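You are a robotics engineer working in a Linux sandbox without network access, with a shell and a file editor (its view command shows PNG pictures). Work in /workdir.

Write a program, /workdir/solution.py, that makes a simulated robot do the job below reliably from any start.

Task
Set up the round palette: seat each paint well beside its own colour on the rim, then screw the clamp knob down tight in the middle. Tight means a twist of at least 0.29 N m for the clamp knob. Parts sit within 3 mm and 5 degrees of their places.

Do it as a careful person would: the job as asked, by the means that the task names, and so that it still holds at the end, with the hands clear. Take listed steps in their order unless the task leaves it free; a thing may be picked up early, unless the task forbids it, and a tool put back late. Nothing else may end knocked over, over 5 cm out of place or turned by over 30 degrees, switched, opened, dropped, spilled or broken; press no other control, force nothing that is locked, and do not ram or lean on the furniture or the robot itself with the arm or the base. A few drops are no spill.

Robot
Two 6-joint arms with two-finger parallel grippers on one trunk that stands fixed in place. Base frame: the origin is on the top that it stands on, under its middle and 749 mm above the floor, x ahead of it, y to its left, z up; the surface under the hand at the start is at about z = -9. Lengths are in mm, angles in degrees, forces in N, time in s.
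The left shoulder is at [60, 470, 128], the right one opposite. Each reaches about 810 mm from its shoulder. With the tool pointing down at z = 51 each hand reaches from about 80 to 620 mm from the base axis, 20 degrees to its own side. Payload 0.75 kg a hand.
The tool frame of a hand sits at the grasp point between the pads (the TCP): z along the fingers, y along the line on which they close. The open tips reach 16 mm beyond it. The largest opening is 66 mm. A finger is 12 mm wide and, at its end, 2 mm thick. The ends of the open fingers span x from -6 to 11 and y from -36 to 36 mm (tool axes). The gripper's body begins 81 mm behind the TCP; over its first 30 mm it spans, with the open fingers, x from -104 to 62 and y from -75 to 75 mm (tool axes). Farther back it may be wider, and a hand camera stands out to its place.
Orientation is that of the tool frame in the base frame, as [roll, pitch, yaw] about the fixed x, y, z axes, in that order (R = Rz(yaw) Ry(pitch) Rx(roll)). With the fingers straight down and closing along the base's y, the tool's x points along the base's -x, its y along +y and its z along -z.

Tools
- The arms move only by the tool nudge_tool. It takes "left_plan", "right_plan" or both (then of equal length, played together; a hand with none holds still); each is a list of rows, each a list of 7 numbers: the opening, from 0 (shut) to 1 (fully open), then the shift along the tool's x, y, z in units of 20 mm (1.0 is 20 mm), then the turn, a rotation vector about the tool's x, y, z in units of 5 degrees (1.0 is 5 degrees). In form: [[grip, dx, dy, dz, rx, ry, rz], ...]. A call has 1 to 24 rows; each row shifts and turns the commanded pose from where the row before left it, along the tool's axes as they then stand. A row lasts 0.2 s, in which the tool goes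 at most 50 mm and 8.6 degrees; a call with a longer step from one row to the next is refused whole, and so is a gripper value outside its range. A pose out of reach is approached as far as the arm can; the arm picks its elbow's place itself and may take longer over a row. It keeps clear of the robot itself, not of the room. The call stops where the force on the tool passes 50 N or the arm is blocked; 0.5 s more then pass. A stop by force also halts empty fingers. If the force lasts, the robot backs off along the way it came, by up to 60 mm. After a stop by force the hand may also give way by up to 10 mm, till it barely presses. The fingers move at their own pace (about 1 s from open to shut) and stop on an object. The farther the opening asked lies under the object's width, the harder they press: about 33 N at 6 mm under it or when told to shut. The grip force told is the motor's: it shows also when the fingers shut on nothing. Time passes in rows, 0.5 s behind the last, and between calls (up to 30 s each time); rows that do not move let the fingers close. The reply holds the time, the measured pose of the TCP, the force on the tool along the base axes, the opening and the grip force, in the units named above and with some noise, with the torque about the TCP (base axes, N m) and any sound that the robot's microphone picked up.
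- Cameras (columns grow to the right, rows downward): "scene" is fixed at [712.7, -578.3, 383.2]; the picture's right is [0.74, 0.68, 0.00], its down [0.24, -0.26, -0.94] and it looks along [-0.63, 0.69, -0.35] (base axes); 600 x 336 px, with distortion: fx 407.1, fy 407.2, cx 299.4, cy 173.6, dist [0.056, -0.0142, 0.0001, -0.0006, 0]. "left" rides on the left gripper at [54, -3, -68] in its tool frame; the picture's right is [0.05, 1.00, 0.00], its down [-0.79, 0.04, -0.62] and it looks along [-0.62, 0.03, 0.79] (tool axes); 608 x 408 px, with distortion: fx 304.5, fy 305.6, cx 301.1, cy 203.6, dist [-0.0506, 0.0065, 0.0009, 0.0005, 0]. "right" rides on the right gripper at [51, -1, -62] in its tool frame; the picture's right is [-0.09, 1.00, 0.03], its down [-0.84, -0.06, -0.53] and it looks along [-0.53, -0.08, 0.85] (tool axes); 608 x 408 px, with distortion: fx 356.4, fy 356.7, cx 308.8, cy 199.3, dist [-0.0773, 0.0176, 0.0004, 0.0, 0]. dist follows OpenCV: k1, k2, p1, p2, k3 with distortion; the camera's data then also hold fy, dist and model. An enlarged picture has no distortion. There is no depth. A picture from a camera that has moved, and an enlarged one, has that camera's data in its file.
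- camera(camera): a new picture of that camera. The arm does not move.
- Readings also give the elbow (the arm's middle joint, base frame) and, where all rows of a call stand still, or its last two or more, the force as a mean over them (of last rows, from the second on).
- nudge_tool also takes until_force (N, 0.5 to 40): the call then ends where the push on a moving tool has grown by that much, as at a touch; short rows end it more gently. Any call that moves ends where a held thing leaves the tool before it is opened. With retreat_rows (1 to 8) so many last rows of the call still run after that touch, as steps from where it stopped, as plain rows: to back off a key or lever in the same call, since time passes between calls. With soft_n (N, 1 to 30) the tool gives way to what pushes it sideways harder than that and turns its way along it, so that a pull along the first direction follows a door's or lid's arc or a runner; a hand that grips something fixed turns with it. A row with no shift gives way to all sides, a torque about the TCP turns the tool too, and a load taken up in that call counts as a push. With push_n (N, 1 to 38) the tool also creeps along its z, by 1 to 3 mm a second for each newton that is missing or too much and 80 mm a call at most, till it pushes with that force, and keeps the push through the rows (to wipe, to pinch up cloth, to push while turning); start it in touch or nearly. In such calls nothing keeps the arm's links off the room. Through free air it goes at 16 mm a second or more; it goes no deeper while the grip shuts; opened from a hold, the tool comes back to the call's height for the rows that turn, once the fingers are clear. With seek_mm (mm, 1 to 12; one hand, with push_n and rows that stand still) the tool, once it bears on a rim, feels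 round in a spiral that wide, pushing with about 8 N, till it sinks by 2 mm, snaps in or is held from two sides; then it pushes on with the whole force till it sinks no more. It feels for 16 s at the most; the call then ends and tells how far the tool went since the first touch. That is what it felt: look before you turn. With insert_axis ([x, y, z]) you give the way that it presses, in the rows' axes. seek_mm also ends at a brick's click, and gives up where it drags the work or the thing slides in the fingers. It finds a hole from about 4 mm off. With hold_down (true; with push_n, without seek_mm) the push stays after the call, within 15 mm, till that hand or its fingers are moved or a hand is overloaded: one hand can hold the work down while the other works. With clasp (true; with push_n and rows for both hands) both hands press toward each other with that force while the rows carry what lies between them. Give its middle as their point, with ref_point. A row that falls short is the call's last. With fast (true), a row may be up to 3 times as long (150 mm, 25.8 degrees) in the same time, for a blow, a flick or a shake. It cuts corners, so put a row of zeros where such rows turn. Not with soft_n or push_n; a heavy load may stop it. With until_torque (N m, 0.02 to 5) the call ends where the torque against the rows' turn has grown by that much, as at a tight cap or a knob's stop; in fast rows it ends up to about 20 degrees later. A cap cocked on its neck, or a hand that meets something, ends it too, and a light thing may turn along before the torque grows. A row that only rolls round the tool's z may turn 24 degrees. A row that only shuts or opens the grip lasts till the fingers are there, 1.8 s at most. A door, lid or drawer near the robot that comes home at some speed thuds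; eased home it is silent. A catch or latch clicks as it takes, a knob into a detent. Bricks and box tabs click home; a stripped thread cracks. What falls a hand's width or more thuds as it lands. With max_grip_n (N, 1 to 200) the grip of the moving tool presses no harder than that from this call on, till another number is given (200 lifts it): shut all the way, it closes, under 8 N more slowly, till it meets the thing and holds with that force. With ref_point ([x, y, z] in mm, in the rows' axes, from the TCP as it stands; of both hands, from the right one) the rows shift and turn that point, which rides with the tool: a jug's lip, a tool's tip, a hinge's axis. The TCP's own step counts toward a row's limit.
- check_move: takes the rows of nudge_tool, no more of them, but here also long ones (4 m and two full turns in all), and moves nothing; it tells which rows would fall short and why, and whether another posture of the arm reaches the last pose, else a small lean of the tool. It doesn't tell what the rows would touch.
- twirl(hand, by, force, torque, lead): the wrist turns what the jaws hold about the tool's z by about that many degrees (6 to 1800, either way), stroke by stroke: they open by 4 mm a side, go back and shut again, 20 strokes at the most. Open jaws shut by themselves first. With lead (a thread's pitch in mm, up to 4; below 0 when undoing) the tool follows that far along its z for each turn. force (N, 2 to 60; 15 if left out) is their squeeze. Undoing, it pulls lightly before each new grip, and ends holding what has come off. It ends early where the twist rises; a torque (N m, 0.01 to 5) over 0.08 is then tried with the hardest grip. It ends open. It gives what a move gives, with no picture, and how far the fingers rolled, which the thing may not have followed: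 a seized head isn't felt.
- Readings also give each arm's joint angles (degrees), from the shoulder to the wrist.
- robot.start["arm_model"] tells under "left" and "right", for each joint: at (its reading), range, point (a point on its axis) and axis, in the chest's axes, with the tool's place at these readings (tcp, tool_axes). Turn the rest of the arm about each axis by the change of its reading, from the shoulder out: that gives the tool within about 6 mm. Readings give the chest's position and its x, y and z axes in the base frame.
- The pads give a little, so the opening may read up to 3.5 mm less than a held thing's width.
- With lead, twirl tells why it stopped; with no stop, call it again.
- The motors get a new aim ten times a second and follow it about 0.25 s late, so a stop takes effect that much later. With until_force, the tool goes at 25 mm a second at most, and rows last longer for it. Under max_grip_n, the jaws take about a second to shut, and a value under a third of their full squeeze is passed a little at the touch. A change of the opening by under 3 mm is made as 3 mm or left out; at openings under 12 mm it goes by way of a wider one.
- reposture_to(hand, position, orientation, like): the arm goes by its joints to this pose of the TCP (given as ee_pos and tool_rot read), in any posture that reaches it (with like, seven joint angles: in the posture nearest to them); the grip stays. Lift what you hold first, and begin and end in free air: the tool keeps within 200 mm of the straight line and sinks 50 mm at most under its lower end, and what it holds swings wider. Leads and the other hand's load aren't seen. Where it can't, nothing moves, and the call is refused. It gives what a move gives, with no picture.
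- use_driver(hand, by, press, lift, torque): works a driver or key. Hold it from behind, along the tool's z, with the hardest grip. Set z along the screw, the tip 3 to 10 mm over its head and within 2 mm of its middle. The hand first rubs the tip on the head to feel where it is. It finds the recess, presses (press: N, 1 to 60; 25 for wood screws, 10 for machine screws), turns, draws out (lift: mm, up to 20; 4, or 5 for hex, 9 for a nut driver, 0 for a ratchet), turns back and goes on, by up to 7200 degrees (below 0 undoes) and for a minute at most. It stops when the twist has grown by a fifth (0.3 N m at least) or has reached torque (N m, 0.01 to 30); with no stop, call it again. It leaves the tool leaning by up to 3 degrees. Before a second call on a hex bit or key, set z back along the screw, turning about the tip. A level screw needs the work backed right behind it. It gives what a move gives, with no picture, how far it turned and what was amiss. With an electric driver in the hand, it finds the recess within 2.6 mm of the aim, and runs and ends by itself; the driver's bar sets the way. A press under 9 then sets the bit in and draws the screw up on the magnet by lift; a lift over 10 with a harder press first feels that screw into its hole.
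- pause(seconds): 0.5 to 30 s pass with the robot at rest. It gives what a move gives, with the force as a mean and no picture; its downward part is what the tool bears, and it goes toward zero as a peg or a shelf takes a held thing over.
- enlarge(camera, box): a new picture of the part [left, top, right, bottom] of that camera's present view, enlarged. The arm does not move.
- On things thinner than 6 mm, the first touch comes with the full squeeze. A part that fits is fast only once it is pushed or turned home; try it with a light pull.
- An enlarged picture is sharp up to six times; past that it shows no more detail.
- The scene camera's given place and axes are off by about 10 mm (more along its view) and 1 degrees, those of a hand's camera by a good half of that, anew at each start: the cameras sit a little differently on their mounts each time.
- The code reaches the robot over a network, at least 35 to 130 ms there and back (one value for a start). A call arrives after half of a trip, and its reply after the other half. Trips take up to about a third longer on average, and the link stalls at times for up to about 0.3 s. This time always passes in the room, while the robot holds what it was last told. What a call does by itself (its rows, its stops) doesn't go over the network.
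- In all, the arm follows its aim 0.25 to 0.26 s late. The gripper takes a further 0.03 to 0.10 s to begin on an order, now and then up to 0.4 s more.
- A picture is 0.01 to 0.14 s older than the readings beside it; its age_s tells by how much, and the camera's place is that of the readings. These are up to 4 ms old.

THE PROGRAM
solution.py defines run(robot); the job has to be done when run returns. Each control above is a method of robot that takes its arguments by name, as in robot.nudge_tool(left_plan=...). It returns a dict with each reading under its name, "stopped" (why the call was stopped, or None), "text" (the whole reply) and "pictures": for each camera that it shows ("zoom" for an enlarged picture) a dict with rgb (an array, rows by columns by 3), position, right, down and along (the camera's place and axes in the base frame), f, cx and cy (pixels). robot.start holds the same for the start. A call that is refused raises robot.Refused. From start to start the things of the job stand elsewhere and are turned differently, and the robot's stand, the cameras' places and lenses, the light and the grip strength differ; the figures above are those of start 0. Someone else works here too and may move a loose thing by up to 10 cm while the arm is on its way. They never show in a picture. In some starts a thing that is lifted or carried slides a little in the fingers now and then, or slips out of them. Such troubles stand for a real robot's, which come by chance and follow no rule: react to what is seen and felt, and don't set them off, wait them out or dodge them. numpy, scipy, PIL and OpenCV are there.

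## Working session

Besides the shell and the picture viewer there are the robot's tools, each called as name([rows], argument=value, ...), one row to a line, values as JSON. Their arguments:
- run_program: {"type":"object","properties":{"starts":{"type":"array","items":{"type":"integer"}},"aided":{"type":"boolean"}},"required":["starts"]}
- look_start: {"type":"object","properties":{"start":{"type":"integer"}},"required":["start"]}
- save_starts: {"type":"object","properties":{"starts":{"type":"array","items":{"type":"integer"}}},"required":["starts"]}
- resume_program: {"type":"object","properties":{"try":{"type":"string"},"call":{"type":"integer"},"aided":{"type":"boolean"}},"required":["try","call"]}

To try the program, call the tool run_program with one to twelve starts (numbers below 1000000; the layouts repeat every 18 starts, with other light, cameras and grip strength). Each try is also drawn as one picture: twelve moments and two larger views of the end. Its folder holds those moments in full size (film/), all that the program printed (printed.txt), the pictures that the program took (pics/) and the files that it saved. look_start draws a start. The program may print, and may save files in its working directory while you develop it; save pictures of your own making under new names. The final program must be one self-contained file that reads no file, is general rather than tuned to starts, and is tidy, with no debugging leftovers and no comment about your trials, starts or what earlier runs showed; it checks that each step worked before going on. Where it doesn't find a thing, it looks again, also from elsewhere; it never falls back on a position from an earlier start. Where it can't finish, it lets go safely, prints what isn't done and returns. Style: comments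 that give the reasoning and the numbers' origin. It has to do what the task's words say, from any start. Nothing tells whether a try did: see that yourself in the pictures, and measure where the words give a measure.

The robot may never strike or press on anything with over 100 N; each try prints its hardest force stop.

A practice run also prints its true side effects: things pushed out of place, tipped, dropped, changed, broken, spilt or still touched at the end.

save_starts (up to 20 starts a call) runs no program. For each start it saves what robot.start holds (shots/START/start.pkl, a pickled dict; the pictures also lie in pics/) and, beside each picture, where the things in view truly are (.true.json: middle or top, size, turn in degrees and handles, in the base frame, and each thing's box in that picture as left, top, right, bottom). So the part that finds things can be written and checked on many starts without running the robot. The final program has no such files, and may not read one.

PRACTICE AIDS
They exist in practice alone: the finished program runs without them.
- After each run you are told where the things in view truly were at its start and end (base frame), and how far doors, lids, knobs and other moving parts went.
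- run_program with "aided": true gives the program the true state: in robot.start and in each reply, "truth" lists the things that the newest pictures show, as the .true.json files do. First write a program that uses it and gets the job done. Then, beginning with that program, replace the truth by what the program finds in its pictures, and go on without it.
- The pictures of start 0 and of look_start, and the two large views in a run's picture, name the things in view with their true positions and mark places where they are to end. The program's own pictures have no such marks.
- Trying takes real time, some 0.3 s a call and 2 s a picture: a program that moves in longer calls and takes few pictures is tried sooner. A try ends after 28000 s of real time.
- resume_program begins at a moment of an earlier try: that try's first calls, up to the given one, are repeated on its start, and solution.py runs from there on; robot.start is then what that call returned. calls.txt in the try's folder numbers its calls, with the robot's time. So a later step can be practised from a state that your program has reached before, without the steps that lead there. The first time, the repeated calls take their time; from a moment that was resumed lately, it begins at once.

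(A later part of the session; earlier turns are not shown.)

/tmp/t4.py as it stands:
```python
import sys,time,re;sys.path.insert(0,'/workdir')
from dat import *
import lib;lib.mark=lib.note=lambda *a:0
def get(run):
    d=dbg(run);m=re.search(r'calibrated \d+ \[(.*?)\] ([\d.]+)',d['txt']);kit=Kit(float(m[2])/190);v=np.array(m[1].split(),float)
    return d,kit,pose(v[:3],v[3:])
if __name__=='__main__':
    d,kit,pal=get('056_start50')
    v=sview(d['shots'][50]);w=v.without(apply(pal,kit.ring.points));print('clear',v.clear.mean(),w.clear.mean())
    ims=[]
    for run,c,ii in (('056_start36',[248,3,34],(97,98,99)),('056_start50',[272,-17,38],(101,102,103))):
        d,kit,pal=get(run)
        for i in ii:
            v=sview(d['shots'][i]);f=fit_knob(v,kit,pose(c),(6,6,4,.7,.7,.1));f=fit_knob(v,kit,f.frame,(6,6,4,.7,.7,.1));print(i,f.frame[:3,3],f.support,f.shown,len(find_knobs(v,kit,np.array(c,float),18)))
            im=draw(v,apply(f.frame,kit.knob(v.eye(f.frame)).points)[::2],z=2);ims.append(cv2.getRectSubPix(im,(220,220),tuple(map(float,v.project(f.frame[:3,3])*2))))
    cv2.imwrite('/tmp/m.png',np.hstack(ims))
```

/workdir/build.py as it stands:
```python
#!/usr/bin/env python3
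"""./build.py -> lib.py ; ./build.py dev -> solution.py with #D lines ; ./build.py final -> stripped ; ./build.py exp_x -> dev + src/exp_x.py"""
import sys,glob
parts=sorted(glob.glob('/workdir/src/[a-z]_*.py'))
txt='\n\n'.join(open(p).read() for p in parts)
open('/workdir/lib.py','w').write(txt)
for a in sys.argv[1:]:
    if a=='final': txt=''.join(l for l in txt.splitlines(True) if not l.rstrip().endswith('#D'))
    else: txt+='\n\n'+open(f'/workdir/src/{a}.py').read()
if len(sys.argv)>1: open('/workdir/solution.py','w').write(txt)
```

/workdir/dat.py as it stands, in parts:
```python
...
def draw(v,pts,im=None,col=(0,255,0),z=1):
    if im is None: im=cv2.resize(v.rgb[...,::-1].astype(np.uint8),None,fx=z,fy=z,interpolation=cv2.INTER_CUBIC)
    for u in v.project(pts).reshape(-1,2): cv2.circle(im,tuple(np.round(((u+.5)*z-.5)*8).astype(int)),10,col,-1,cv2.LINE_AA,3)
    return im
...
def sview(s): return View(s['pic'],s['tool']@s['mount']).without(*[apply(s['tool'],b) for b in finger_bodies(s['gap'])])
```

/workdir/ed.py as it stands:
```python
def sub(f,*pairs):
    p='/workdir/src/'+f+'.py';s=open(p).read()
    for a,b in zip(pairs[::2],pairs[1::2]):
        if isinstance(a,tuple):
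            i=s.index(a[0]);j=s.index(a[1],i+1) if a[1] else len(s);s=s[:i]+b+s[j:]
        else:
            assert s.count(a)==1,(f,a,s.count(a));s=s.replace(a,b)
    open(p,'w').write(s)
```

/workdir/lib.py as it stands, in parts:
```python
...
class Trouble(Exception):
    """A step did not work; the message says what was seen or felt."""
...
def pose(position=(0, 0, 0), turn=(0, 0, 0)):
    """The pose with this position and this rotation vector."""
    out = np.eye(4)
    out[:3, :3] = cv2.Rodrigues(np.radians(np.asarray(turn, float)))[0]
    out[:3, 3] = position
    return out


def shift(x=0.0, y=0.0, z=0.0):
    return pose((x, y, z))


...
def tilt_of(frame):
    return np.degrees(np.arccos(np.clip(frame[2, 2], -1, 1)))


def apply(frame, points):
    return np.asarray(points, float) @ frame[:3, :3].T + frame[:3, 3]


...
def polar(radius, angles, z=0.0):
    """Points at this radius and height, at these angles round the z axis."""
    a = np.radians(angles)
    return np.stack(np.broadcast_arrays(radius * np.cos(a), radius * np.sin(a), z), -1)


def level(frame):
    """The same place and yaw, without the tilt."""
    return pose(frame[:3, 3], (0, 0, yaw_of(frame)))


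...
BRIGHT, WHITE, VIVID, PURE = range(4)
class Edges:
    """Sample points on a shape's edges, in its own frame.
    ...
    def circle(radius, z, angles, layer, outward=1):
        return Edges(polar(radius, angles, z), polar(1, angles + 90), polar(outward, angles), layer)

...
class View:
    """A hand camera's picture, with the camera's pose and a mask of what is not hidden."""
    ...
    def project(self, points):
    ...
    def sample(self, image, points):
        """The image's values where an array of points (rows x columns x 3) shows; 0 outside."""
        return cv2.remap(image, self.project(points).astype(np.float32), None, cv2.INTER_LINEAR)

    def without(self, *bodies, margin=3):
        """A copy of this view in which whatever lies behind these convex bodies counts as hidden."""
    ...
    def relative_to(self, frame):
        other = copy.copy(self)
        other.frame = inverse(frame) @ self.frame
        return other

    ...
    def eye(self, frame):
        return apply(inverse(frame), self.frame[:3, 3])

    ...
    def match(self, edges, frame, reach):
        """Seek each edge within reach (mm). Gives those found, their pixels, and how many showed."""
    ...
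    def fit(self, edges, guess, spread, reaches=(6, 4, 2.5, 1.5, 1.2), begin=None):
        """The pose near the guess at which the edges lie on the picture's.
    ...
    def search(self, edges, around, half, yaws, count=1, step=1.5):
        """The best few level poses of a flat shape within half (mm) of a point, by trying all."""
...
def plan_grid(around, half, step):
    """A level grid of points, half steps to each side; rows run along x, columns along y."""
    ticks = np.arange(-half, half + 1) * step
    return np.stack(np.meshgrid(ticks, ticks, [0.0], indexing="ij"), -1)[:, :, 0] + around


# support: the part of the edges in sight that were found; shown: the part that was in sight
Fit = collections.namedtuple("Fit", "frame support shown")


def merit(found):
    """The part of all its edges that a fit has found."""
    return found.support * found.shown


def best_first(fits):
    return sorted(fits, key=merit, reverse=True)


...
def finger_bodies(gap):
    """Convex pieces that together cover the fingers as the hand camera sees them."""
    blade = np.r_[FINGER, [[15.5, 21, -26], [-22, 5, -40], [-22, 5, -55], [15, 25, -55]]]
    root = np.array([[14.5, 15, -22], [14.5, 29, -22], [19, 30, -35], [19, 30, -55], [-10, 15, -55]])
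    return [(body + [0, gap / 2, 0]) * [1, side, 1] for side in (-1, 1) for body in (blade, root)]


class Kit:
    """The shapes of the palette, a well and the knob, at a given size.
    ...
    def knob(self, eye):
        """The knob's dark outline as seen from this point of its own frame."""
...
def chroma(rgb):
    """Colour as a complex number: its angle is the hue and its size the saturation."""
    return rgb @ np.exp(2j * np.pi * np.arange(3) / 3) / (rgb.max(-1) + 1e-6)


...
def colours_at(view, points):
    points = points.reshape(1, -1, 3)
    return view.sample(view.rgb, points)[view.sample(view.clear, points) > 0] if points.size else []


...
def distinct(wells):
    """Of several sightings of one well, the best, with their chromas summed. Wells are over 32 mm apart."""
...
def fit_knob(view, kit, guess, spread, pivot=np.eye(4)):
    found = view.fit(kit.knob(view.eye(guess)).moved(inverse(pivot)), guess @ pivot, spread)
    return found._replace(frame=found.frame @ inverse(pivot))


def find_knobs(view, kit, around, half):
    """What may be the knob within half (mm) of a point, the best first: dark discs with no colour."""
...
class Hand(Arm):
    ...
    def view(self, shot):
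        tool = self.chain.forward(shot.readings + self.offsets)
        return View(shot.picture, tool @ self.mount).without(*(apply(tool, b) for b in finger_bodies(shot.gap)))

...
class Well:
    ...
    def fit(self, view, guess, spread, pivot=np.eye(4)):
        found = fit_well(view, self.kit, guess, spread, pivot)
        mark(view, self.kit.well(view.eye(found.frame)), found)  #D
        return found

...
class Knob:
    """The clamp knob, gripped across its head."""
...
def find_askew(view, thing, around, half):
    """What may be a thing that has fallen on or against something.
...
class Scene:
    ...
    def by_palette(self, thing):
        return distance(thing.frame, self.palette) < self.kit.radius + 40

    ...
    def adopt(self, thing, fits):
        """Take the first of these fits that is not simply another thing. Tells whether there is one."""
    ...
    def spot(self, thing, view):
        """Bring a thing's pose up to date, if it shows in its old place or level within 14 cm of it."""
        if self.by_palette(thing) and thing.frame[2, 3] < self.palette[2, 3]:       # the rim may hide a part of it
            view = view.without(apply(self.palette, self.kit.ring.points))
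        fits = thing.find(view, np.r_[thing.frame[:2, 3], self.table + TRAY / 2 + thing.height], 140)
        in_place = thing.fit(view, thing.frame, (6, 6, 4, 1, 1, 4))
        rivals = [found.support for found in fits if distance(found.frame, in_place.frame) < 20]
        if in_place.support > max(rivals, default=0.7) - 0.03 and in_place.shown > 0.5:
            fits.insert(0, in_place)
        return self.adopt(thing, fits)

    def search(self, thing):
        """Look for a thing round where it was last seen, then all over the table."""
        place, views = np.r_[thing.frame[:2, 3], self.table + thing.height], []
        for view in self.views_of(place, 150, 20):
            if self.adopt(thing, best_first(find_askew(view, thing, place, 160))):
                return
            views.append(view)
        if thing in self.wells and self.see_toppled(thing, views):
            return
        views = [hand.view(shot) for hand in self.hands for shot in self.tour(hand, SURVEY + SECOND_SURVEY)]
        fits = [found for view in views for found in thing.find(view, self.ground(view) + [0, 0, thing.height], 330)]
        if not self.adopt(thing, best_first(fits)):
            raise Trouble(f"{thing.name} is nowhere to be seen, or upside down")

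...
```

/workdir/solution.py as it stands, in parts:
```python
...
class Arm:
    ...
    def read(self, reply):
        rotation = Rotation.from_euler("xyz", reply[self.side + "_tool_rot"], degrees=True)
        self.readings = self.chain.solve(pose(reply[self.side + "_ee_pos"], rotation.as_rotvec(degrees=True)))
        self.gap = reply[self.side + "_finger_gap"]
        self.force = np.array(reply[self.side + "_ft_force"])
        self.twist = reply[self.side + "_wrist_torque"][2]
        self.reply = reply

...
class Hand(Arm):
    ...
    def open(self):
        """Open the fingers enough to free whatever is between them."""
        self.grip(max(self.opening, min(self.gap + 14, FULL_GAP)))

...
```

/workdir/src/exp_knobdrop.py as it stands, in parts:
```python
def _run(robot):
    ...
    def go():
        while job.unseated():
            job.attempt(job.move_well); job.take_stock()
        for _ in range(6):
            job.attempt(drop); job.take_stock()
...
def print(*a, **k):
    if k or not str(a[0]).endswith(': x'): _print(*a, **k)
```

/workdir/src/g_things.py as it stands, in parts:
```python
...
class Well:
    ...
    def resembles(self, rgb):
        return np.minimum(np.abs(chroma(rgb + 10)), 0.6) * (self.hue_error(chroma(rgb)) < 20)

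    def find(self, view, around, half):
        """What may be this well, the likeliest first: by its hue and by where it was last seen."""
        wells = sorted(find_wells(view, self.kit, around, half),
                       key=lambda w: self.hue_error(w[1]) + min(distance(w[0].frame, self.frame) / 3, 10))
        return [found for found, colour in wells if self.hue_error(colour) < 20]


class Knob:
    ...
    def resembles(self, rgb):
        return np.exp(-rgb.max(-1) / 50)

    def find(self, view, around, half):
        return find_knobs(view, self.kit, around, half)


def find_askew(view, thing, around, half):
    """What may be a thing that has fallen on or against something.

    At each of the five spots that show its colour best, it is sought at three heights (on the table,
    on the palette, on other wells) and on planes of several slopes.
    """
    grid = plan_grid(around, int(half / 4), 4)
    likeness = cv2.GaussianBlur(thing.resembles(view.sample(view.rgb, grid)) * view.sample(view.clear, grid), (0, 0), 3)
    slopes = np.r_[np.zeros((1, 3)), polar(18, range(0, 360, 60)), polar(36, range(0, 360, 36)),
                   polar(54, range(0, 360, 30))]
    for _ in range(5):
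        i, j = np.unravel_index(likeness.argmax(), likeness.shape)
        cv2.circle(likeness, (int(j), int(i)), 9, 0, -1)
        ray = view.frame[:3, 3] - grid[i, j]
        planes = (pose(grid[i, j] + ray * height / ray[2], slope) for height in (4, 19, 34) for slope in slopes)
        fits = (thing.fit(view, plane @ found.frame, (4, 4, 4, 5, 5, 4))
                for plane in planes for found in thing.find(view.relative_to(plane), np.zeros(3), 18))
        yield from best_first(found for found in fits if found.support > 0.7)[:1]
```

```bash
cd /workdir && cat > /tmp/t5.py <<'E'
import sys;sys.path.insert(0,'/tmp')
from t4 import *
ims=[]
for run,c,ii in (('056_start36',[248,3,29],(97,98,99,100,101,102)),('056_start50',[272,-17,33],(101,102,103))):
    d,kit,pal=get(run);print(run,pal[:3,3],kit.size)
    for i in ii:
        v=sview(d['shots'][i])
        disc = Edges.circle(kit.flange_radius, 0, np.arange(0, 360, 10), BRIGHT, -1)
        around=np.r_[c[:2],pal[2,3]+13.5*kit.size]
        im=cv2.resize(v.rgb[...,::-1].astype(np.uint8),None,fx=2,fy=2,interpolation=cv2.INTER_CUBIC)
        for g,col in zip(v.search(disc,around,25,[0],3),((0,255,0),(255,255,0),(0,128,255))):
            f=fit_knob(v,kit,g,(6,6,4,.7,.7,.1))
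            inside, outside = (colours_at(v, apply(f.frame, np.multiply.outer(radii, disc.points))) for radii in ([0.2, 0.5, 0.8], [1.3, 1.6]))
            print(i,g[:3,3],f.frame[:3,3],'%.2f %.2f'%(f.support,f.shown),'dark %.2f chroma %.2f'%(np.percentile(inside.max(1), 80) / np.median(outside.max(1)),np.median(np.abs(chroma(inside + 20)))))
            if col==(0,255,0): draw(v,apply(f.frame,kit.knob(v.eye(f.frame)).points)[::2],im,col,z=2)
        ims.append(cv2.getRectSubPix(im,(260,260),tuple(map(float,v.project(around)*2))))
ims.append(ims[0]*0)
cv2.imwrite('/tmp/m.png',np.vstack([np.hstack(ims[:5]),np.hstack(ims[5:])]))
E
python3 /tmp/t5.py
```

```text
056_start36 [265.7  29.2  15.7] 0.9777368421052632
97 [248.    9.   28.9] [247.86   1.99  30.76] 0.83 1.00 dark 0.53 chroma 0.11
97 [249.5   3.   28.9] [247.86   1.98  30.77] 0.83 1.00 dark 0.53 chroma 0.11
97 [254.    7.5  28.9] [257.08  10.48  22.76] 0.21 1.00 dark 0.55 chroma 0.11
98 [263.   24.   28.9] [262.3   23.96  27.53] 0.37 1.00 dark 1.01 chroma 0.12
98 [269.   22.5  28.9] [267.72  23.42  22.83] 0.33 1.00 dark 1.09 chroma 0.14
98 [246.5   1.5  28.9] [249.65   2.52  31.22] 0.85 1.00 dark 0.40 chroma 0.10
99 [239.   -6.   28.9] [239.13  -5.83  28.7 ] 0.23 1.00 dark 0.40 chroma 0.10
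99 [260.   22.5  28.9] [260.12  22.79  26.39] 0.26 1.00 dark 0.84 chroma 0.09
99 [245.   -7.5  28.9] [243.32  -8.79  27.46] 0.26 1.00 dark 0.41 chroma 0.10
100 [248.   -4.5  28.9] [247.21  -5.7   31.3 ] 0.32 1.00 dark 0.47 chroma 0.11
100 [252.5   6.   28.9] [251.32   4.26  24.91] 0.13 1.00 dark 0.48 chroma 0.09
100 [258.5  27.   28.9] [260.56  27.35  24.57] 0.33 1.00 dark 0.70 chroma 0.11
101 [246.5  -7.5  28.9] [246.45 -11.44  17.72] 0.31 1.00 dark 0.70 chroma 0.06
101 [257.   27.   28.9] [259.45  28.53  26.91] 0.31 1.00 dark 1.05 chroma 0.06
101 [261.5  22.5  28.9] [260.95  20.39  23.56] 0.29 1.00 dark 0.75 chroma 0.05
102 [255.5   6.   28.9] [259.72   6.05  24.73] 0.31 1.00 dark 0.63 chroma 0.03
102 [249.5   7.5  28.9] [245.81   2.71  33.45] 0.49 1.00 dark 0.49 chroma 0.04
102 [257.   25.5  28.9] [255.86  25.36  31.56] 0.22 1.00 dark 0.45 chroma 0.06
056_start50 [260.3  23.3  15.8] 1.0843684210526316
101 [282.5  -20.    30.44] [281.11 -21.23  32.32] 0.72 1.00 dark 0.51 chroma 0.04
101 [254.   -32.    30.44] [257.32 -28.15  23.87] 0.32 1.00 dark 0.71 chroma 0.06
101 [284.   -14.    30.44] [278.6  -21.65  46.3 ] 0.35 1.00 dark 0.43 chroma 0.05
102 [281.   -20.    30.44] [282.05 -21.14  32.62] 0.76 1.00 dark 0.48 chroma 0.06
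102 [272.   -14.    30.44] [270.49 -11.56  26.89] 0.25 1.00 dark 0.60 chroma 0.05
102 [279.5  -12.5   30.44] [275.14  -8.17  26.17] 0.18 1.00 dark 0.65 chroma 0.06
103 [281.   -20.    30.44] [281.01 -20.41  31.23] 0.75 1.00 dark 0.47 chroma 0.05
103 [267.5  -26.    30.44] [267.79 -25.08  28.78] 0.29 1.00 dark 0.40 chroma 0.06
103 [275.   -26.    30.44] [270.27 -30.1   22.27] 0.35 1.00 dark 0.45 chroma 0.05
```

View /tmp/m.png

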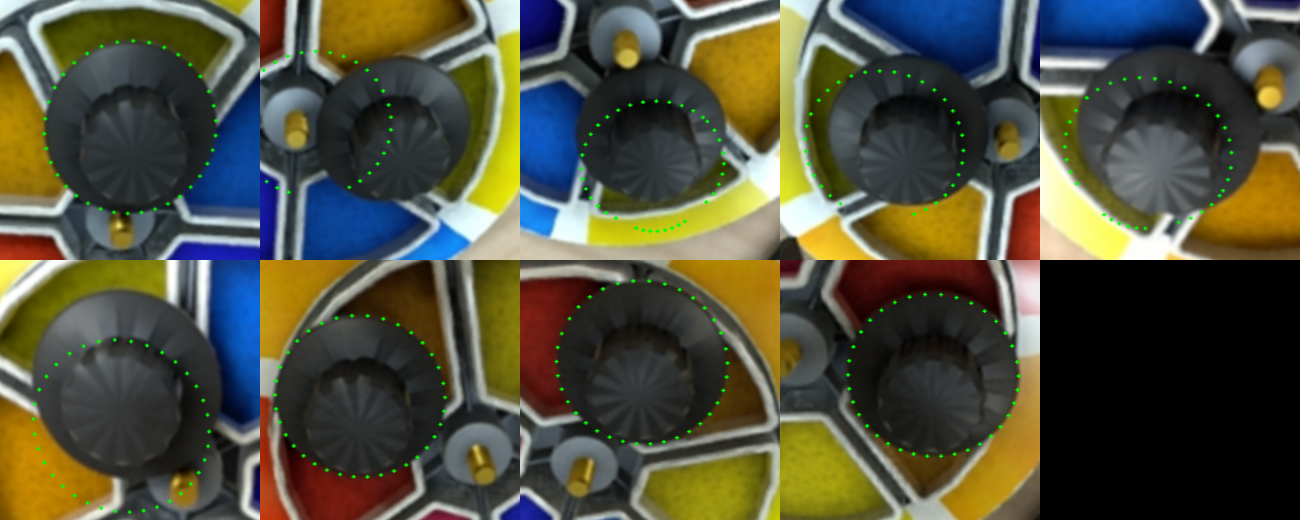

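```bash
cd /workdir && cp -r src src_057pre && python3 - <<'E'
from ed import sub
sub('c_view','''# Layers of a picture: greatest channel, least channel, their difference, and saturation.
BRIGHT, WHITE, VIVID, PURE = range(4)
''','''# Layers of a picture: greatest channel, least channel, their difference, saturation, and the sum
# of the first and the third, which is low on dark grey alone.
BRIGHT, WHITE, VIVID, PURE, LIVELY = range(5)
''','''(most - least) / (most + 12)])''','''(most - least) / (most + 12), (2 * most - least) / (light + 20)])''')
sub('d_shapes','''np.where(near, low, middle), angles, BRIGHT, -1)''','''np.where(near, low, middle), angles, LIVELY, -1)''','''self.head_radius, high, angles, BRIGHT, -1)''','''self.head_radius, high, angles, LIVELY, -1)''')
sub('e_find','''np.arange(0, 360, 10), BRIGHT, -1)''','''np.arange(0, 360, 10), LIVELY, -1)''')
E
cp lib.py /tmp/lib_old.py; ./build.py; sed -i 's/10), BRIGHT/10), LIVELY/' /tmp/t5.py; python3 /tmp/t5.py; cat src/dev.py; ls runs/052_start54
```

```text
056_start36 [265.7  29.2  15.7] 0.9777368421052632
97 [248.    3.   28.9] [247.76   1.81  31.12] 0.94 1.00 dark 0.52 chroma 0.11
97 [249.5   9.   28.9] [247.76   1.83  31.09] 0.94 1.00 dark 0.52 chroma 0.11
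97 [266.   25.5  28.9] [268.49  28.12  14.19] 0.31 1.00 dark 0.86 chroma 0.11
98 [246.5   3.   28.9] [249.66   2.49  31.37] 0.88 1.00 dark 0.40 chroma 0.10
98 [266.   24.   28.9] [265.49  23.89  20.59] 0.30 1.00 dark 1.17 chroma 0.14
98 [236.   -1.5  28.9] [234.82  -1.63  21.74] 0.36 1.00 dark 0.43 chroma 0.10
99 [260.   22.5  28.9] [259.42  22.49  24.72] 0.26 1.00 dark 0.92 chroma 0.08
99 [239.   -7.5  28.9] [239.    -5.85  28.19] 0.24 1.00 dark 0.40 chroma 0.10
99 [245.   -6.   28.9] [242.98 -12.46  15.33] 0.27 1.00 dark 0.49 chroma 0.10
100 [248.   -1.5  28.9] [246.85   3.22  31.56] 0.87 1.00 dark 0.51 chroma 0.10
100 [260.   27.   28.9] [260.98  27.51  23.71] 0.37 1.00 dark 0.71 chroma 0.12
100 [255.5   3.   28.9] [260.41   2.47  26.61] 0.39 1.00 dark 0.72 chroma 0.10
101 [248.   -7.5  28.9] [247.98 -12.78  17.95] 0.30 1.00 dark 0.68 chroma 0.06
101 [260.   22.5  28.9] [261.19  20.42  23.74] 0.30 1.00 dark 0.81 chroma 0.05
101 [266.   24.   28.9] [267.94  22.39  26.11] 0.31 1.00 dark 1.09 chroma 0.05
102 [249.5   1.5  28.9] [246.74   2.47  31.32] 0.71 1.00 dark 0.50 chroma 0.04
102 [255.5   3.   28.9] [260.35   2.7   17.88] 0.22 1.00 dark 0.63 chroma 0.03
102 [248.    7.5  28.9] [246.09   2.74  32.93] 0.56 1.00 dark 0.48 chroma 0.04
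056_start50 [260.3  23.3  15.8] 1.0843684210526316
101 [282.5  -21.5   30.44] [281.03 -21.23  32.39] 0.79 1.00 dark 0.51 chroma 0.04
101 [254.   -32.    30.44] [257.05 -29.4   20.43] 0.28 1.00 dark 0.68 chroma 0.08
101 [284.   -15.5   30.44] [281.04 -21.24  32.39] 0.79 1.00 dark 0.51 chroma 0.04
102 [281.   -20.    30.44] [281.91 -20.99  32.44] 0.79 1.00 dark 0.48 chroma 0.06
102 [279.5  -12.5   30.44] [278.34 -10.93  27.4 ] 0.26 1.00 dark 0.51 chroma 0.05
102 [273.5  -14.    30.44] [271.14 -10.55  25.89] 0.23 1.00 dark 0.61 chroma 0.05
103 [281.   -23.    30.44] [281.01 -20.35  31.14] 0.89 1.00 dark 0.48 chroma 0.05
103 [276.5  -27.5   30.44] [273.89 -30.53  21.59] 0.26 1.00 dark 0.40 chroma 0.06
103 [279.5  -17.    30.44] [280.99 -20.36  31.09] 0.88 1.00 dark 0.49 chroma 0.05
np.set_printoptions(suppress=True,linewidth=220,precision=1,floatmode='fixed')
import pickle
SHOTS=[];OUT=open('notes.txt','w')
def six(T): return np.r_[T[:3,3],turn_of(T)]
def note(*a):
    print(file=OUT,flush=True,*[f'[{len(SHOTS)-1}]']+[('%.2f'%x if isinstance(x,(float,np.floating)) else six(x) if getattr(x,'shape',0)==(4,4) else x) for x in a])
MARKS=[]
def mark(view,edges,fit):
    MARKS.append((getattr(view,'index',-1),view.project(apply(fit.frame,edges.points)).astype(np.float32)))
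_run=run
LOG=[];MOVES=[];SEEN=[]
class Spy:
    def __init__(s,r): s.r=r;s.start=r.start;s.Refused=r.Refused
    def __getattr__(s,n):
        def f(**k):
            o=getattr(s.r,n)(**k)
            if n not in('camera',): LOG.append((n,k,{a:b for a,b in o.items() if a!='pictures'},len(SHOTS)))
            return o
        return f
def run(robot):
    try: _run(Spy(robot))
    except Trouble as e: print(e)
    finally: pickle.dump(dict(shots=SHOTS,marks=MARKS,log=LOG,moves=MOVES,start={k:v for k,v in robot.start.items() if k!='pictures'}),open('dbg.pkl','wb'))
def truth(hand):
    t={x['name']:x for x in hand.reply.get('truth',[])}
    if 'clamp knob' not in t or 'round palette' not in t: return [np.nan,np.nan]
    return [(t['round palette']['yaw']-t['clamp knob']['yaw'])%360,t['round palette']['yaw']]
calls.txt
dbg.pkl
film
film.png
notes.txt
pics
printed.txt
solution.py
```

View /tmp/m.png

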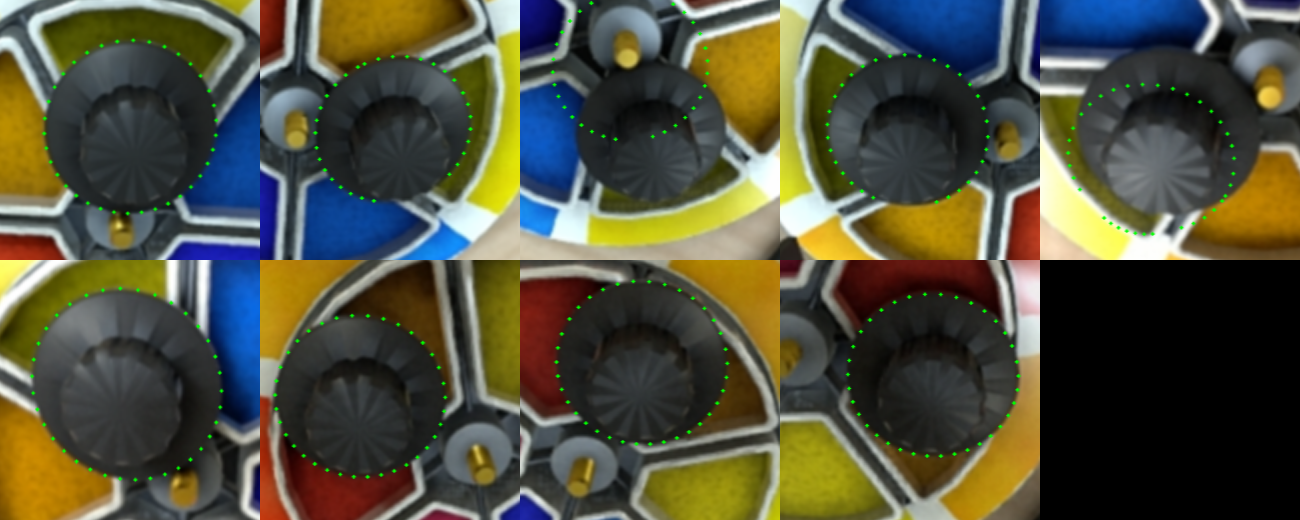

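```bash
cd /workdir && nproc && cat > /tmp/t6.py <<'E'
import sys;sys.path.insert(0,'/tmp')
from t4 import *
from multiprocessing import Pool
cv2.setNumThreads(1)
def fitl(v,kit,g,spread,layer):
    e=kit.knob(v.eye(g));e.layer=np.full(len(e.points),layer);return v.fit(e,g,spread)
def one(run):
    d,kit,pal=get(run);out={}
    for l in d['txt'].split('\n'):
        m=re.match(r'\[(\d+)\]\s+(knob \[|K \[|K pull|spot the clamp)',l)
        if not m: continue
        i=int(m[1]);v=sview(d['shots'][i])
        if i<20: continue
        if m[2].startswith('spot'):
            p,a=v.frame[:3,3],d['shots'][i]['tool'][:3,3]
            fs=find_knobs(v,kit,np.r_[a[:2],pal[2,3]-kit.rim_height+3],140)
            if not fs: print(run,i,'none');continue
            g=fs[0].frame;sp=(6,6,4,.7,.7,.1)
        else:
            c=[fitl(v,kit,pose(pal[:3,3]+[x,y,z]),(4,4,3,.5,.5,.1),BRIGHT) for x in(-5,5) for y in(-5,5) for z in (14,22)]
            g=level(max(c,key=merit).frame);sp=(1.5,1.5,3,.5,.5,.1)
        a,b=(fitl(v,kit,g@shift(.5,-.5,1),sp,L) for L in (BRIGHT,LIVELY))
        out.setdefault(m[2],[]).append([a.support,b.support,*(b.frame[:3,3]-a.frame[:3,3])])
    return run,out
if __name__=='__main__':
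    for run,out in Pool(4).map(one,[f'052_start{k}' for k in range(54,66)]):
        print(run,*(f"| {k[:6]} n{len(x)} {np.min(x,0)[:2]} dz {np.mean(x,0)[4]:.2f}±{np.std(x,0)[4]:.2f}" for k,x in out.items() if k!='K ['))
E
python3 /tmp/t6.py
```

```text
2
052_start57 77 none
052_start54 | spot t n2 [0.88 0.9 ] dz 0.14±0.06 | K pull n1 [0.95 1.  ] dz 0.01±0.00 | knob [ n24 [0.81 0.87] dz 0.11±0.08
052_start55 | spot t n2 [1. 1.] dz 0.04±0.01 | K pull n2 [0.95 0.97] dz 0.00±0.02 | knob [ n21 [0.78 0.86] dz -0.00±0.05
052_start56 | spot t n2 [1. 1.] dz -0.06±0.02 | K pull n2 [0.31 0.38] dz 0.03±0.01 | knob [ n22 [0.74 0.84] dz 0.18±0.12
052_start57 | spot t n1 [0.79 0.82] dz 0.29±0.00 | K pull n1 [0.89 0.94] dz 0.02±0.00 | knob [ n20 [0.79 0.86] dz 0.05±0.06
052_start58 | spot t n2 [0.99 1.  ] dz 0.11±0.07 | K pull n1 [0.95 0.97] dz 0.11±0.00 | knob [ n20 [0.83 0.84] dz 0.07±0.06
052_start59 | spot t n2 [1. 1.] dz -0.07±0.06 | K pull n1 [0.8  0.82] dz 0.10±0.00 | knob [ n27 [0.87 0.87] dz 0.15±0.06
052_start60 | spot t n2 [1. 1.] dz -0.08±0.01 | K pull n1 [0.97 1.  ] dz 0.11±0.00 | knob [ n26 [0.79 0.83] dz 0.10±0.07
052_start61 | spot t n2 [0.96 0.9 ] dz 0.49±0.28 | K pull n1 [0.94 0.94] dz 0.04±0.00 | knob [ n21 [0.81 0.91] dz 0.10±0.06
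052_start62 | spot t n2 [0.94 0.98] dz -0.09±0.02 | K pull n1 [0.97 0.95] dz 0.10±0.00 | knob [ n23 [0.79 0.86] dz 0.10±0.04
052_start63 | spot t n2 [0.78 0.81] dz 0.08±0.08 | K pull n1 [0.95 0.97] dz 0.14±0.00 | knob [ n18 [0.29 0.37] dz 0.33±1.01
052_start64 | spot t n3 [1. 1.] dz -0.00±0.04 | K pull n1 [0.92 0.93] dz -0.01±0.00 | knob [ n25 [0.85 0.89] dz -0.03±0.07
052_start65 | spot t n2 [0.97 0.91] dz 0.37±0.07 | K pull n1 [0.97 0.95] dz 0.14±0.00 | knob [ n19 [0.78 0.88] dz 0.06±0.04
```

```bash
cd /workdir && grep -n "clamp" runs/052_start57/notes.txt; cat > /tmp/t7.py <<'E'
import sys;sys.path.insert(0,'/tmp')
from t4 import *
import lib_old;lib_old.mark=lib_old.note=lambda *a:0
from multiprocessing import Pool
cv2.setNumThreads(1)
def one(run):
    d,kit,pal=get(run);table=pal[2,3]-kit.rim_height;s=run
    for L in (lib_old,lib):
        fits=[];t=time.time()
        for i in range(10):
            sh=d['shots'][i];v=L.View(sh['pic'],sh['tool']@sh['mount']).without(*[apply(sh['tool'],b) for b in finger_bodies(sh['gap'])])
            p,a=v.frame[:3,3],v.frame[:3,2]
            fits+=L.find_knobs(v,L.Kit(kit.size),p+a*(table+3-p[2])/a[2],330)
        s+=' || %.1fs '%(time.time()-t)+' '.join('%s %.2f'%(f.frame[:2,3].round(),merit(f)) for f,_ in distinct([(f,0) for f in fits])[:3])
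    return s
if __name__=='__main__':
    for s in Pool(2).map(one,[f'052_start{k}' for k in range(54,66)]+[f'049_start{k}' for k in range(48,54)]): print(s)
E
python3 /tmp/t7.py
```

```text
172:[75] == the clamp knob right 0.30 [ 1.7  1.0 26.4] lean 0.00 pocket None spare 343.19 77.81
173:[76]   spot the clamp knob [-8.0  2.5 -7.0  0.2  0.2 -0.0] 0.79 1.00 2
174:[77]   spot the clamp knob [-0.3 -0.2 -1.6  0.2  0.2 -0.0] 0.79 1.00 1
052_start54 || 3.7s [ 235. -259.] 0.92 [ 0. 56.] 0.59 || 3.7s [ 243. -254.] 0.93 [ 1. 56.] 0.59
052_start55 || 3.8s [ 175. -355.] 1.00 || 3.7s [ 175. -355.] 1.00
052_start56 || 3.7s [  90. -285.] 1.00 || 3.8s [  90. -285.] 1.00
052_start57 || 3.7s [ 244. -231.] 0.84 [ 166. -258.] 0.71 || 3.8s [ 244. -231.] 0.83 [ 166. -258.] 0.71 [190. -93.] 0.56
052_start58 || 3.8s [ 186. -298.] 0.96 [ 191. -359.] 0.96 [7. 8.] 0.62 || 3.8s [ 191. -359.] 1.00 [ 186. -298.] 0.98 [7. 8.] 0.67
052_start59 || 3.8s [ 217. -289.] 0.99 [ 233. -260.] 0.94 [-29. -59.] 0.55 || 3.8s [ 233. -260.] 1.00 [ 217. -288.] 1.00 [265.  31.] 0.59
052_start60 || 3.8s [ 256. -344.] 1.00 || 3.8s [ 256. -344.] 1.00
052_start61 || 3.7s [ 125. -261.] 0.96 || 3.7s [ 125. -261.] 0.99
052_start62 || 3.6s [238. 334.] 0.99 || 3.6s [238. 333.] 1.00
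052_start63 || 3.8s [214. 342.] 0.72 [-21.  61.] 0.57 || 3.8s [214. 342.] 0.82 [-23.  63.] 0.57
052_start64 || 3.6s [ 108. -222.] 1.00 || 3.6s [ 108. -222.] 1.00 [-18.  29.] 0.47
052_start65 || 3.6s [ 146. -210.] 1.00 [ 176. -262.] 1.00 || 3.6s [ 146. -210.] 1.00 [ 176. -262.] 1.00
049_start48 || 3.6s [ 277. -309.] 1.00 [ 250. -291.] 0.73 || 3.5s [ 277. -309.] 1.00 [ 250. -291.] 0.75
049_start49 || 3.5s [ 268. -378.] 1.00 [-23. -43.] 0.68 || 3.6s [ 268. -378.] 1.00 [-21. -42.] 0.69
049_start50 || 3.7s [ 238. -373.] 1.00 [ 249. -298.] 0.89 [-33.  97.] 0.58 || 3.7s [ 238. -373.] 1.00 [ 250. -295.] 0.75
049_start51 || 3.6s [  75. -273.] 0.90 [-28.  91.] 0.61 || 3.6s [  75. -273.] 0.92 [-28.  91.] 0.60
049_start52 || 3.5s [ 113. -289.] 1.00 || 3.5s [ 113. -289.] 1.00
049_start53 || 3.6s [ 369. -339.] 1.00 [ 404. -302.] 0.99 [ 16. -18.] 0.60 || 3.7s [ 405. -304.] 1.00 [ 369. -339.] 1.00 [ 14. -20.] 0.59
```

```bash
cd /workdir && cat > /tmp/t8.py <<'E'
import sys;sys.path.insert(0,'/tmp')
from t4 import *
from multiprocessing import Pool
cv2.setNumThreads(1)
def one(run):
    d,kit,pal=get(run);table=pal[2,3]-kit.rim_height;s=''
    for m in re.finditer(r'\[(\d+)\] DROP the clamp knob \S+ \[\(\[(.*?)\], (\d+)',d['txt']):
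        i=int(m[1]);c=np.array(m[2].split(','),float);s+=f'{run} {i} {c} tilt {m[3]}\n'
        if int(m[3])>100: continue
        k=Knob(kit,pose(c))
        for j in range(i+1,min(i+4,len(d['shots']))):
            if j>i+1 and re.search(r'\[%d\]   spot'%(j-1),d['txt']): break
            v=sview(d['shots'][j]);fs=best_first(find_askew(v,k,np.r_[c[:2],table],160))
            s+='    %d '%j+' | '.join('%s t%.0f %.2f %.2f'%(apply(f.frame,[0,0,11]).round(),tilt_of(f.frame),f.support,f.shown) for f in fs[:3])+'\n'
    return s
if __name__=='__main__':
    for s in Pool(2).map(one,['056_start36','056_start50','056_start47','054_start47','054_start48']): print(s,end='')
E
time python3 /tmp/t8.py
```

```text
056_start36 96 [248.   3.  40.] tilt 0
    97 [248.   1.  41.] t5 0.96 1.00 | [248.   1.  41.] t4 0.96 1.00 | [248.   1.  41.] t4 0.96 1.00
    98 [250.   2.  43.] t1 0.92 1.00 | [250.   2.  43.] t1 0.92 1.00 | [250.   2.  43.] t1 0.92 1.00
    99 
056_start50 91 [243. -26.  44.] tilt 0
    92 [248. -48.  41.] t30 0.99 1.00 | [248. -48.  41.] t30 0.99 1.00 | [248. -48.  41.] t30 0.99 1.00
056_start50 100 [272. -17.  44.] tilt 0
    101 [281. -21.  44.] t2 0.83 1.00 | [281. -21.  45.] t2 0.82 1.00 | [277. -26.  41.] t38 0.81 1.00
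    102 [286. -25.  41.] t39 0.83 1.00 | [282. -21.  41.] t7 0.79 1.00
    103 [281. -20.  44.] t3 0.93 1.00 | [281. -20.  44.] t3 0.92 1.00
056_start47 81 [187.   3.  45.] tilt 0
    82 [194.   2.  45.] t0 0.96 1.00 | [194.   2.  45.] t0 0.96 1.00
056_start47 105 [256. -63.   6.] tilt 0
    106 [264. -61.   6.] t0 0.74 1.00
056_start47 110 [210.  26.  50.] tilt 15
    111 [213.  25.  49.] t27 0.89 1.00
056_start47 118 [182.  -4.  45.] tilt 0
    119 [189.   4.  43.] t43 1.00 1.00 | [190.  -3.  46.] t3 0.99 1.00
056_start47 123 [221.  17.  45.] tilt 0
    124 [228.  18.  46.] t2 0.80 1.00
    125 [220.  16.  45.] t45 0.86 1.00 | [220.  16.  45.] t45 0.85 1.00 | [220.  16.  45.] t45 0.85 1.00
    126 [229.  17.  45.] t0 0.96 1.00 | [229.  17.  45.] t0 0.96 1.00 | [229.  16.  45.] t2 0.96 1.00
054_start47 20 [134. -84.   6.] tilt 180
054_start48 27 [236. -49.  31.] tilt 10
    28 [238. -54.  35.] t34 0.72 1.00 | [238. -54.  35.] t35 0.72 1.00 | [238. -54.  35.] t34 0.71 1.00
real	1m29.931s
user	2m14.352s
sys	0m0.407s
```

```bash
cd /workdir && python3 - <<'E'
from ed import sub
sub('g_things',('def find_askew(view',None),'''def find_askew(view, thing, around, half):
    """What may be a thing that has fallen on or against something, the likeliest first.

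    At each of the five spots that show its colour best, it is sought at three heights (on the table,
    on the palette, on other wells) and on planes of several slopes.
    """
    grid = plan_grid(around, int(half / 4), 4)
    likeness = cv2.GaussianBlur(thing.resembles(view.sample(view.rgb, grid)) * view.sample(view.clear, grid), (0, 0), 3)
    slopes = np.r_[np.zeros((1, 3)), polar(18, range(0, 360, 60)), polar(36, range(0, 360, 36)),
                   polar(54, range(0, 360, 30))]
    fits = []
    for _ in range(5):
        i, j = np.unravel_index(likeness.argmax(), likeness.shape)
        cv2.circle(likeness, (int(j), int(i)), 9, 0, -1)
        ray = view.frame[:3, 3] - grid[i, j]
        planes = (pose(grid[i, j] + ray * height / ray[2], slope) for height in (4, 19, 34) for slope in slopes)
        fits += [thing.fit(view, plane @ found.frame, (4, 4, 4, 5, 5, 4))
                 for plane in planes for found in thing.find(view.relative_to(plane), np.zeros(3), 18)]
    # A disc seen aslant looks much the same at two tilts; the lesser is the likelier.
    return sorted((found for found in fits if found.support > SURE),
                  key=lambda found: 0.002 * tilt_of(found.frame) - merit(found))
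''')
sub('c_view','''Fit = collections.namedtuple("Fit", "frame support shown")
''','''Fit = collections.namedtuple("Fit", "frame support shown")
SURE = 0.7      # chance likenesses get less support than this
''')
sub('h_scene','best_first(find_askew(view, thing, place, 160))','find_askew(view, thing, place, 160)',
'''        if not self.adopt(thing, best_first(fits)):
            raise Trouble(f"{thing.name} is nowhere''','''        if not self.adopt(thing, best_first(found for found in fits if found.support > SURE)):
            raise Trouble(f"{thing.name} is nowhere''',
'max(rivals, default=0.7) - 0.03','max(rivals, default=SURE) - 0.03')
E
tail -5 src/g_things.py; ./build.py; sed -i 's/fs=best_first(find_askew(\(.*\),160))/fs=find_askew(\1,160)/; s/fs\[:3\]/fs[:1]/' /tmp/t8.py; python3 /tmp/t8.py
```

```text
        fits += [thing.fit(view, plane @ found.frame, (4, 4, 4, 5, 5, 4))
                 for plane in planes for found in thing.find(view.relative_to(plane), np.zeros(3), 18)]
    # A disc seen aslant looks much the same at two tilts; the lesser is the likelier.
    return sorted((found for found in fits if found.support > SURE),
                  key=lambda found: 0.002 * tilt_of(found.frame) - merit(found))
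056_start36 96 [248.   3.  40.] tilt 0
    97 [248.   1.  42.] t4 0.96 1.00
    98 [250.   2.  43.] t1 0.92 1.00
    99 
056_start50 91 [243. -26.  44.] tilt 0
    92 [252. -45.  43.] t4 0.97 1.00
056_start50 100 [272. -17.  44.] tilt 0
    101 [281. -21.  44.] t2 0.83 1.00
    102 [282. -21.  41.] t7 0.79 1.00
    103 [281. -20.  44.] t3 0.93 1.00
056_start47 81 [187.   3.  45.] tilt 0
    82 [194.   2.  45.] t0 0.96 1.00
056_start47 105 [256. -63.   6.] tilt 0
    106 [264. -61.   6.] t0 0.74 1.00
056_start47 110 [210.  26.  50.] tilt 15
    111 [217.  26.  49.] t15 0.88 1.00
056_start47 118 [182.  -4.  45.] tilt 0
    119 [190.  -3.  46.] t3 0.99 1.00
056_start47 123 [221.  17.  45.] tilt 0
    124 [228.  18.  46.] t2 0.80 1.00
    125 [227.  17.  48.] t2 0.84 1.00
    126 [229.  17.  45.] t0 0.96 1.00
054_start47 20 [134. -84.   6.] tilt 180
054_start48 27 [236. -49.  31.] tilt 10
    28 [238. -54.  35.] t34 0.72 1.00
```

```bash
cd /workdir && python3 - <<'E'
from ed import sub
sub('g_things','''    """
    grid = plan_grid(around, int(half / 4), 4)
''','''    """
    def doubt(found):       # a disc seen aslant looks much the same at two tilts; the lesser is the likelier
        return 0.0013 * tilt_of(found.frame) - merit(found)

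    grid = plan_grid(around, int(half / 4), 4)
''',
'''    fits = []
    for _ in range(5):''','''    best = []
    for _ in range(5):''',
('        fits += [thing.fit(view, plane',None),'''        fits = (thing.fit(view, plane @ found.frame, (4, 4, 4, 5, 5, 4))
                for plane in planes for found in thing.find(view.relative_to(plane), np.zeros(3), 18))
        best += sorted((found for found in fits if found.support > SURE), key=doubt)[:1]
    return sorted(best, key=doubt)
''')
sub('h_scene','''        if self.by_palette(thing) and thing.frame[2, 3] < self.palette[2, 3]:       # the rim may hide a part of it
            view = view.without(apply(self.palette, self.kit.ring.points))
''','''        guesses = [thing.frame]
        if self.by_palette(thing):      # there it may lie at any height and tilt, or partly behind the rim
            if thing.frame[2, 3] < self.palette[2, 3]:
                view = view.without(apply(self.palette, self.kit.ring.points))
            guesses += [thing.frame @ near.frame for near in thing.find(view.relative_to(thing.frame), np.zeros(3), 20)]
''','''        in_place = thing.fit(view, thing.frame, (6, 6, 4, 1, 1, 4))
''','''        in_place = max((thing.fit(view, guess, (6, 6, 4, 1, 1, 4)) for guess in guesses), key=merit)
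''')
E
./build.py; sed -i 's/for _ in range(6):/for _ in range(4):/' src/exp_knobdrop.py; ./build.py dev exp_knobdrop; python3 -c "import ast;ast.parse(open('solution.py').read())"; awk 'length>120 && !/#D/' src/[a-i]_*.py
```

```text
(no output)
```

run_program(starts=[36,50,47], aided=true)

```text
start 36: the program ran to its end; ended at 546 s after 388 calls; force stops 0; side effects: none; picture: runs/057_start36/film.png
truly, at the start (base frame, mm): round palette middle [266.0, 30.0, 15.0], turned -66.0 degrees; scarlet paint well middle [229.0, -157.0, 8.0], turned -90.0 degrees; gamboge paint well middle [318.0, -206.0, 8.0], turned 156.0 degrees; lemon yellow paint well middle [501.0, -93.0, 2.0], turned -92.0 degrees; phthalo blue paint well middle [206.0, 241.0, 8.0], turned 118.0 degrees; ultramarine paint well middle [260.0, 355.0, 8.0], turned 80.0 degrees; permanent rose paint well middle [353.0, 254.0, 8.0], turned 9.0 degrees; clamp knob middle [224.0, -239.0, 9.0], turned 128.0 degrees; knob tray middle [307.0, -181.0, -2.0], turned -78.0 degrees; well tray middle [266.0, 299.0, -2.0], turned -77.0 degrees
truly, at the end (base frame, mm): round palette middle [266.0, 30.0, 15.0], turned -66.0 degrees; scarlet paint well middle [309.0, 25.0, 18.0], turned -96.0 degrees; gamboge paint well middle [284.0, -11.0, 18.0], turned -156.0 degrees; lemon yellow paint well middle [240.0, -6.0, 18.0], turned 144.0 degrees; phthalo blue paint well middle [223.0, 33.0, 18.0], turned 84.0 degrees; ultramarine paint well middle [248.0, 68.0, 18.0], turned 25.0 degrees; permanent rose paint well middle [291.0, 64.0, 18.0], turned -36.0 degrees; clamp knob middle [250.0, 3.0, 40.0], turned 52.0 degrees; well tray middle [266.0, 299.0, -2.0], turned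 -77.0 degrees; knob tray middle [307.0, -181.0, -2.0], turned -78.0 degrees; sample pan tin middle [281.0, -733.0, 26.0], turned 74.0 degrees
Setback: the clamp knob is nowhere to be seen, or upside down

start 50: the program ran to its end; ended at 553 s after 378 calls; force stops 0; side effects: none; picture: runs/057_start50/film.png
truly, at the start (base frame, mm): round palette middle [251.0, 27.0, 17.0], turned -84.0 degrees; scarlet paint well middle [294.0, -247.0, 8.0], turned -99.0 degrees; gamboge paint well middle [277.0, 336.0, 8.0], turned 15.0 degrees; lemon yellow paint well middle [197.0, 232.0, 8.0], turned 1.0 degrees; phthalo blue paint well middle [489.0, 75.0, 3.0], turned -103.0 degrees; ultramarine paint well middle [402.0, -166.0, 8.0], turned -168.0 degrees; permanent rose paint well middle [263.0, -166.0, 8.0], turned -180.0 degrees; clamp knob middle [244.0, -355.0, 3.0], turned -173.0 degrees; knob tray middle [322.0, -201.0, -3.0], turned -91.0 degrees; well tray middle [264.0, 282.0, -3.0], turned -86.0 degrees
truly, at the end (base frame, mm): round palette middle [251.0, 27.0, 17.0], turned -84.0 degrees; scarlet paint well middle [295.0, 7.0, 20.0], turned -114.0 degrees; gamboge paint well middle [257.0, -21.0, 20.0], turned -173.0 degrees; lemon yellow paint well middle [213.0, -2.0, 20.0], turned 127.0 degrees; phthalo blue paint well middle [208.0, 45.0, 20.0], turned 66.0 degrees; ultramarine paint well middle [246.0, 74.0, 20.0], turned 6.0 degrees; permanent rose paint well middle [289.0, 55.0, 20.0], turned -54.0 degrees; clamp knob middle [251.0, -28.0, 44.0], turned -142.0 degrees; well tray middle [264.0, 282.0, -3.0], turned -86.0 degrees; knob tray middle [322.0, -201.0, -3.0], turned -91.0 degrees
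Setback: the clamp knob is nowhere to be seen, or upside down

start 47: the program ran to its end; ended at 662 s after 463 calls; force stops 0; side effects: none; picture: runs/057_start47/film.png
truly, at the start (base frame, mm): round palette middle [213.0, 54.0, 19.0], turned -85.0 degrees; scarlet paint well middle [253.0, 308.0, 11.0], turned 167.0 degrees; gamboge paint well middle [320.0, 235.0, 11.0], turned -95.0 degrees; lemon yellow paint well middle [294.0, -181.0, 11.0], turned -64.0 degrees; phthalo blue paint well middle [173.0, -152.0, 11.0], turned 59.0 degrees; ultramarine paint well middle [218.0, 227.0, 11.0], turned -22.0 degrees; permanent rose paint well middle [244.0, -249.0, 11.0], turned 59.0 degrees; clamp knob middle [161.0, -244.0, 12.0], turned -62.0 degrees; knob tray middle [235.0, -201.0, 0.0], turned -88.0 degrees; well tray middle [261.0, 276.0, 0.0], turned -86.0 degrees
truly, at the end (base frame, mm): round palette middle [213.0, 54.0, 19.0], turned -85.0 degrees; scarlet paint well middle [255.0, 35.0, 22.0], turned -115.0 degrees; gamboge paint well middle [217.0, 8.0, 22.0], turned -175.0 degrees; lemon yellow paint well middle [175.0, 29.0, 22.0], turned 126.0 degrees; phthalo blue paint well middle [171.0, 73.0, 22.0], turned 65.0 degrees; ultramarine paint well middle [209.0, 100.0, 22.0], turned 5.0 degrees; permanent rose paint well middle [250.0, 80.0, 22.0], turned -55.0 degrees; clamp knob middle [212.0, 9.0, 45.0], turned 1.0 degrees; well tray middle [261.0, 276.0, 0.0], turned -86.0 degrees; knob tray middle [235.0, -201.0, 0.0], turned -88.0 degrees; sample pan tin middle [143.0, -646.0, 3.0], turned 3.0 degrees
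Setback: the clamp knob is nowhere to be seen, or upside down
```

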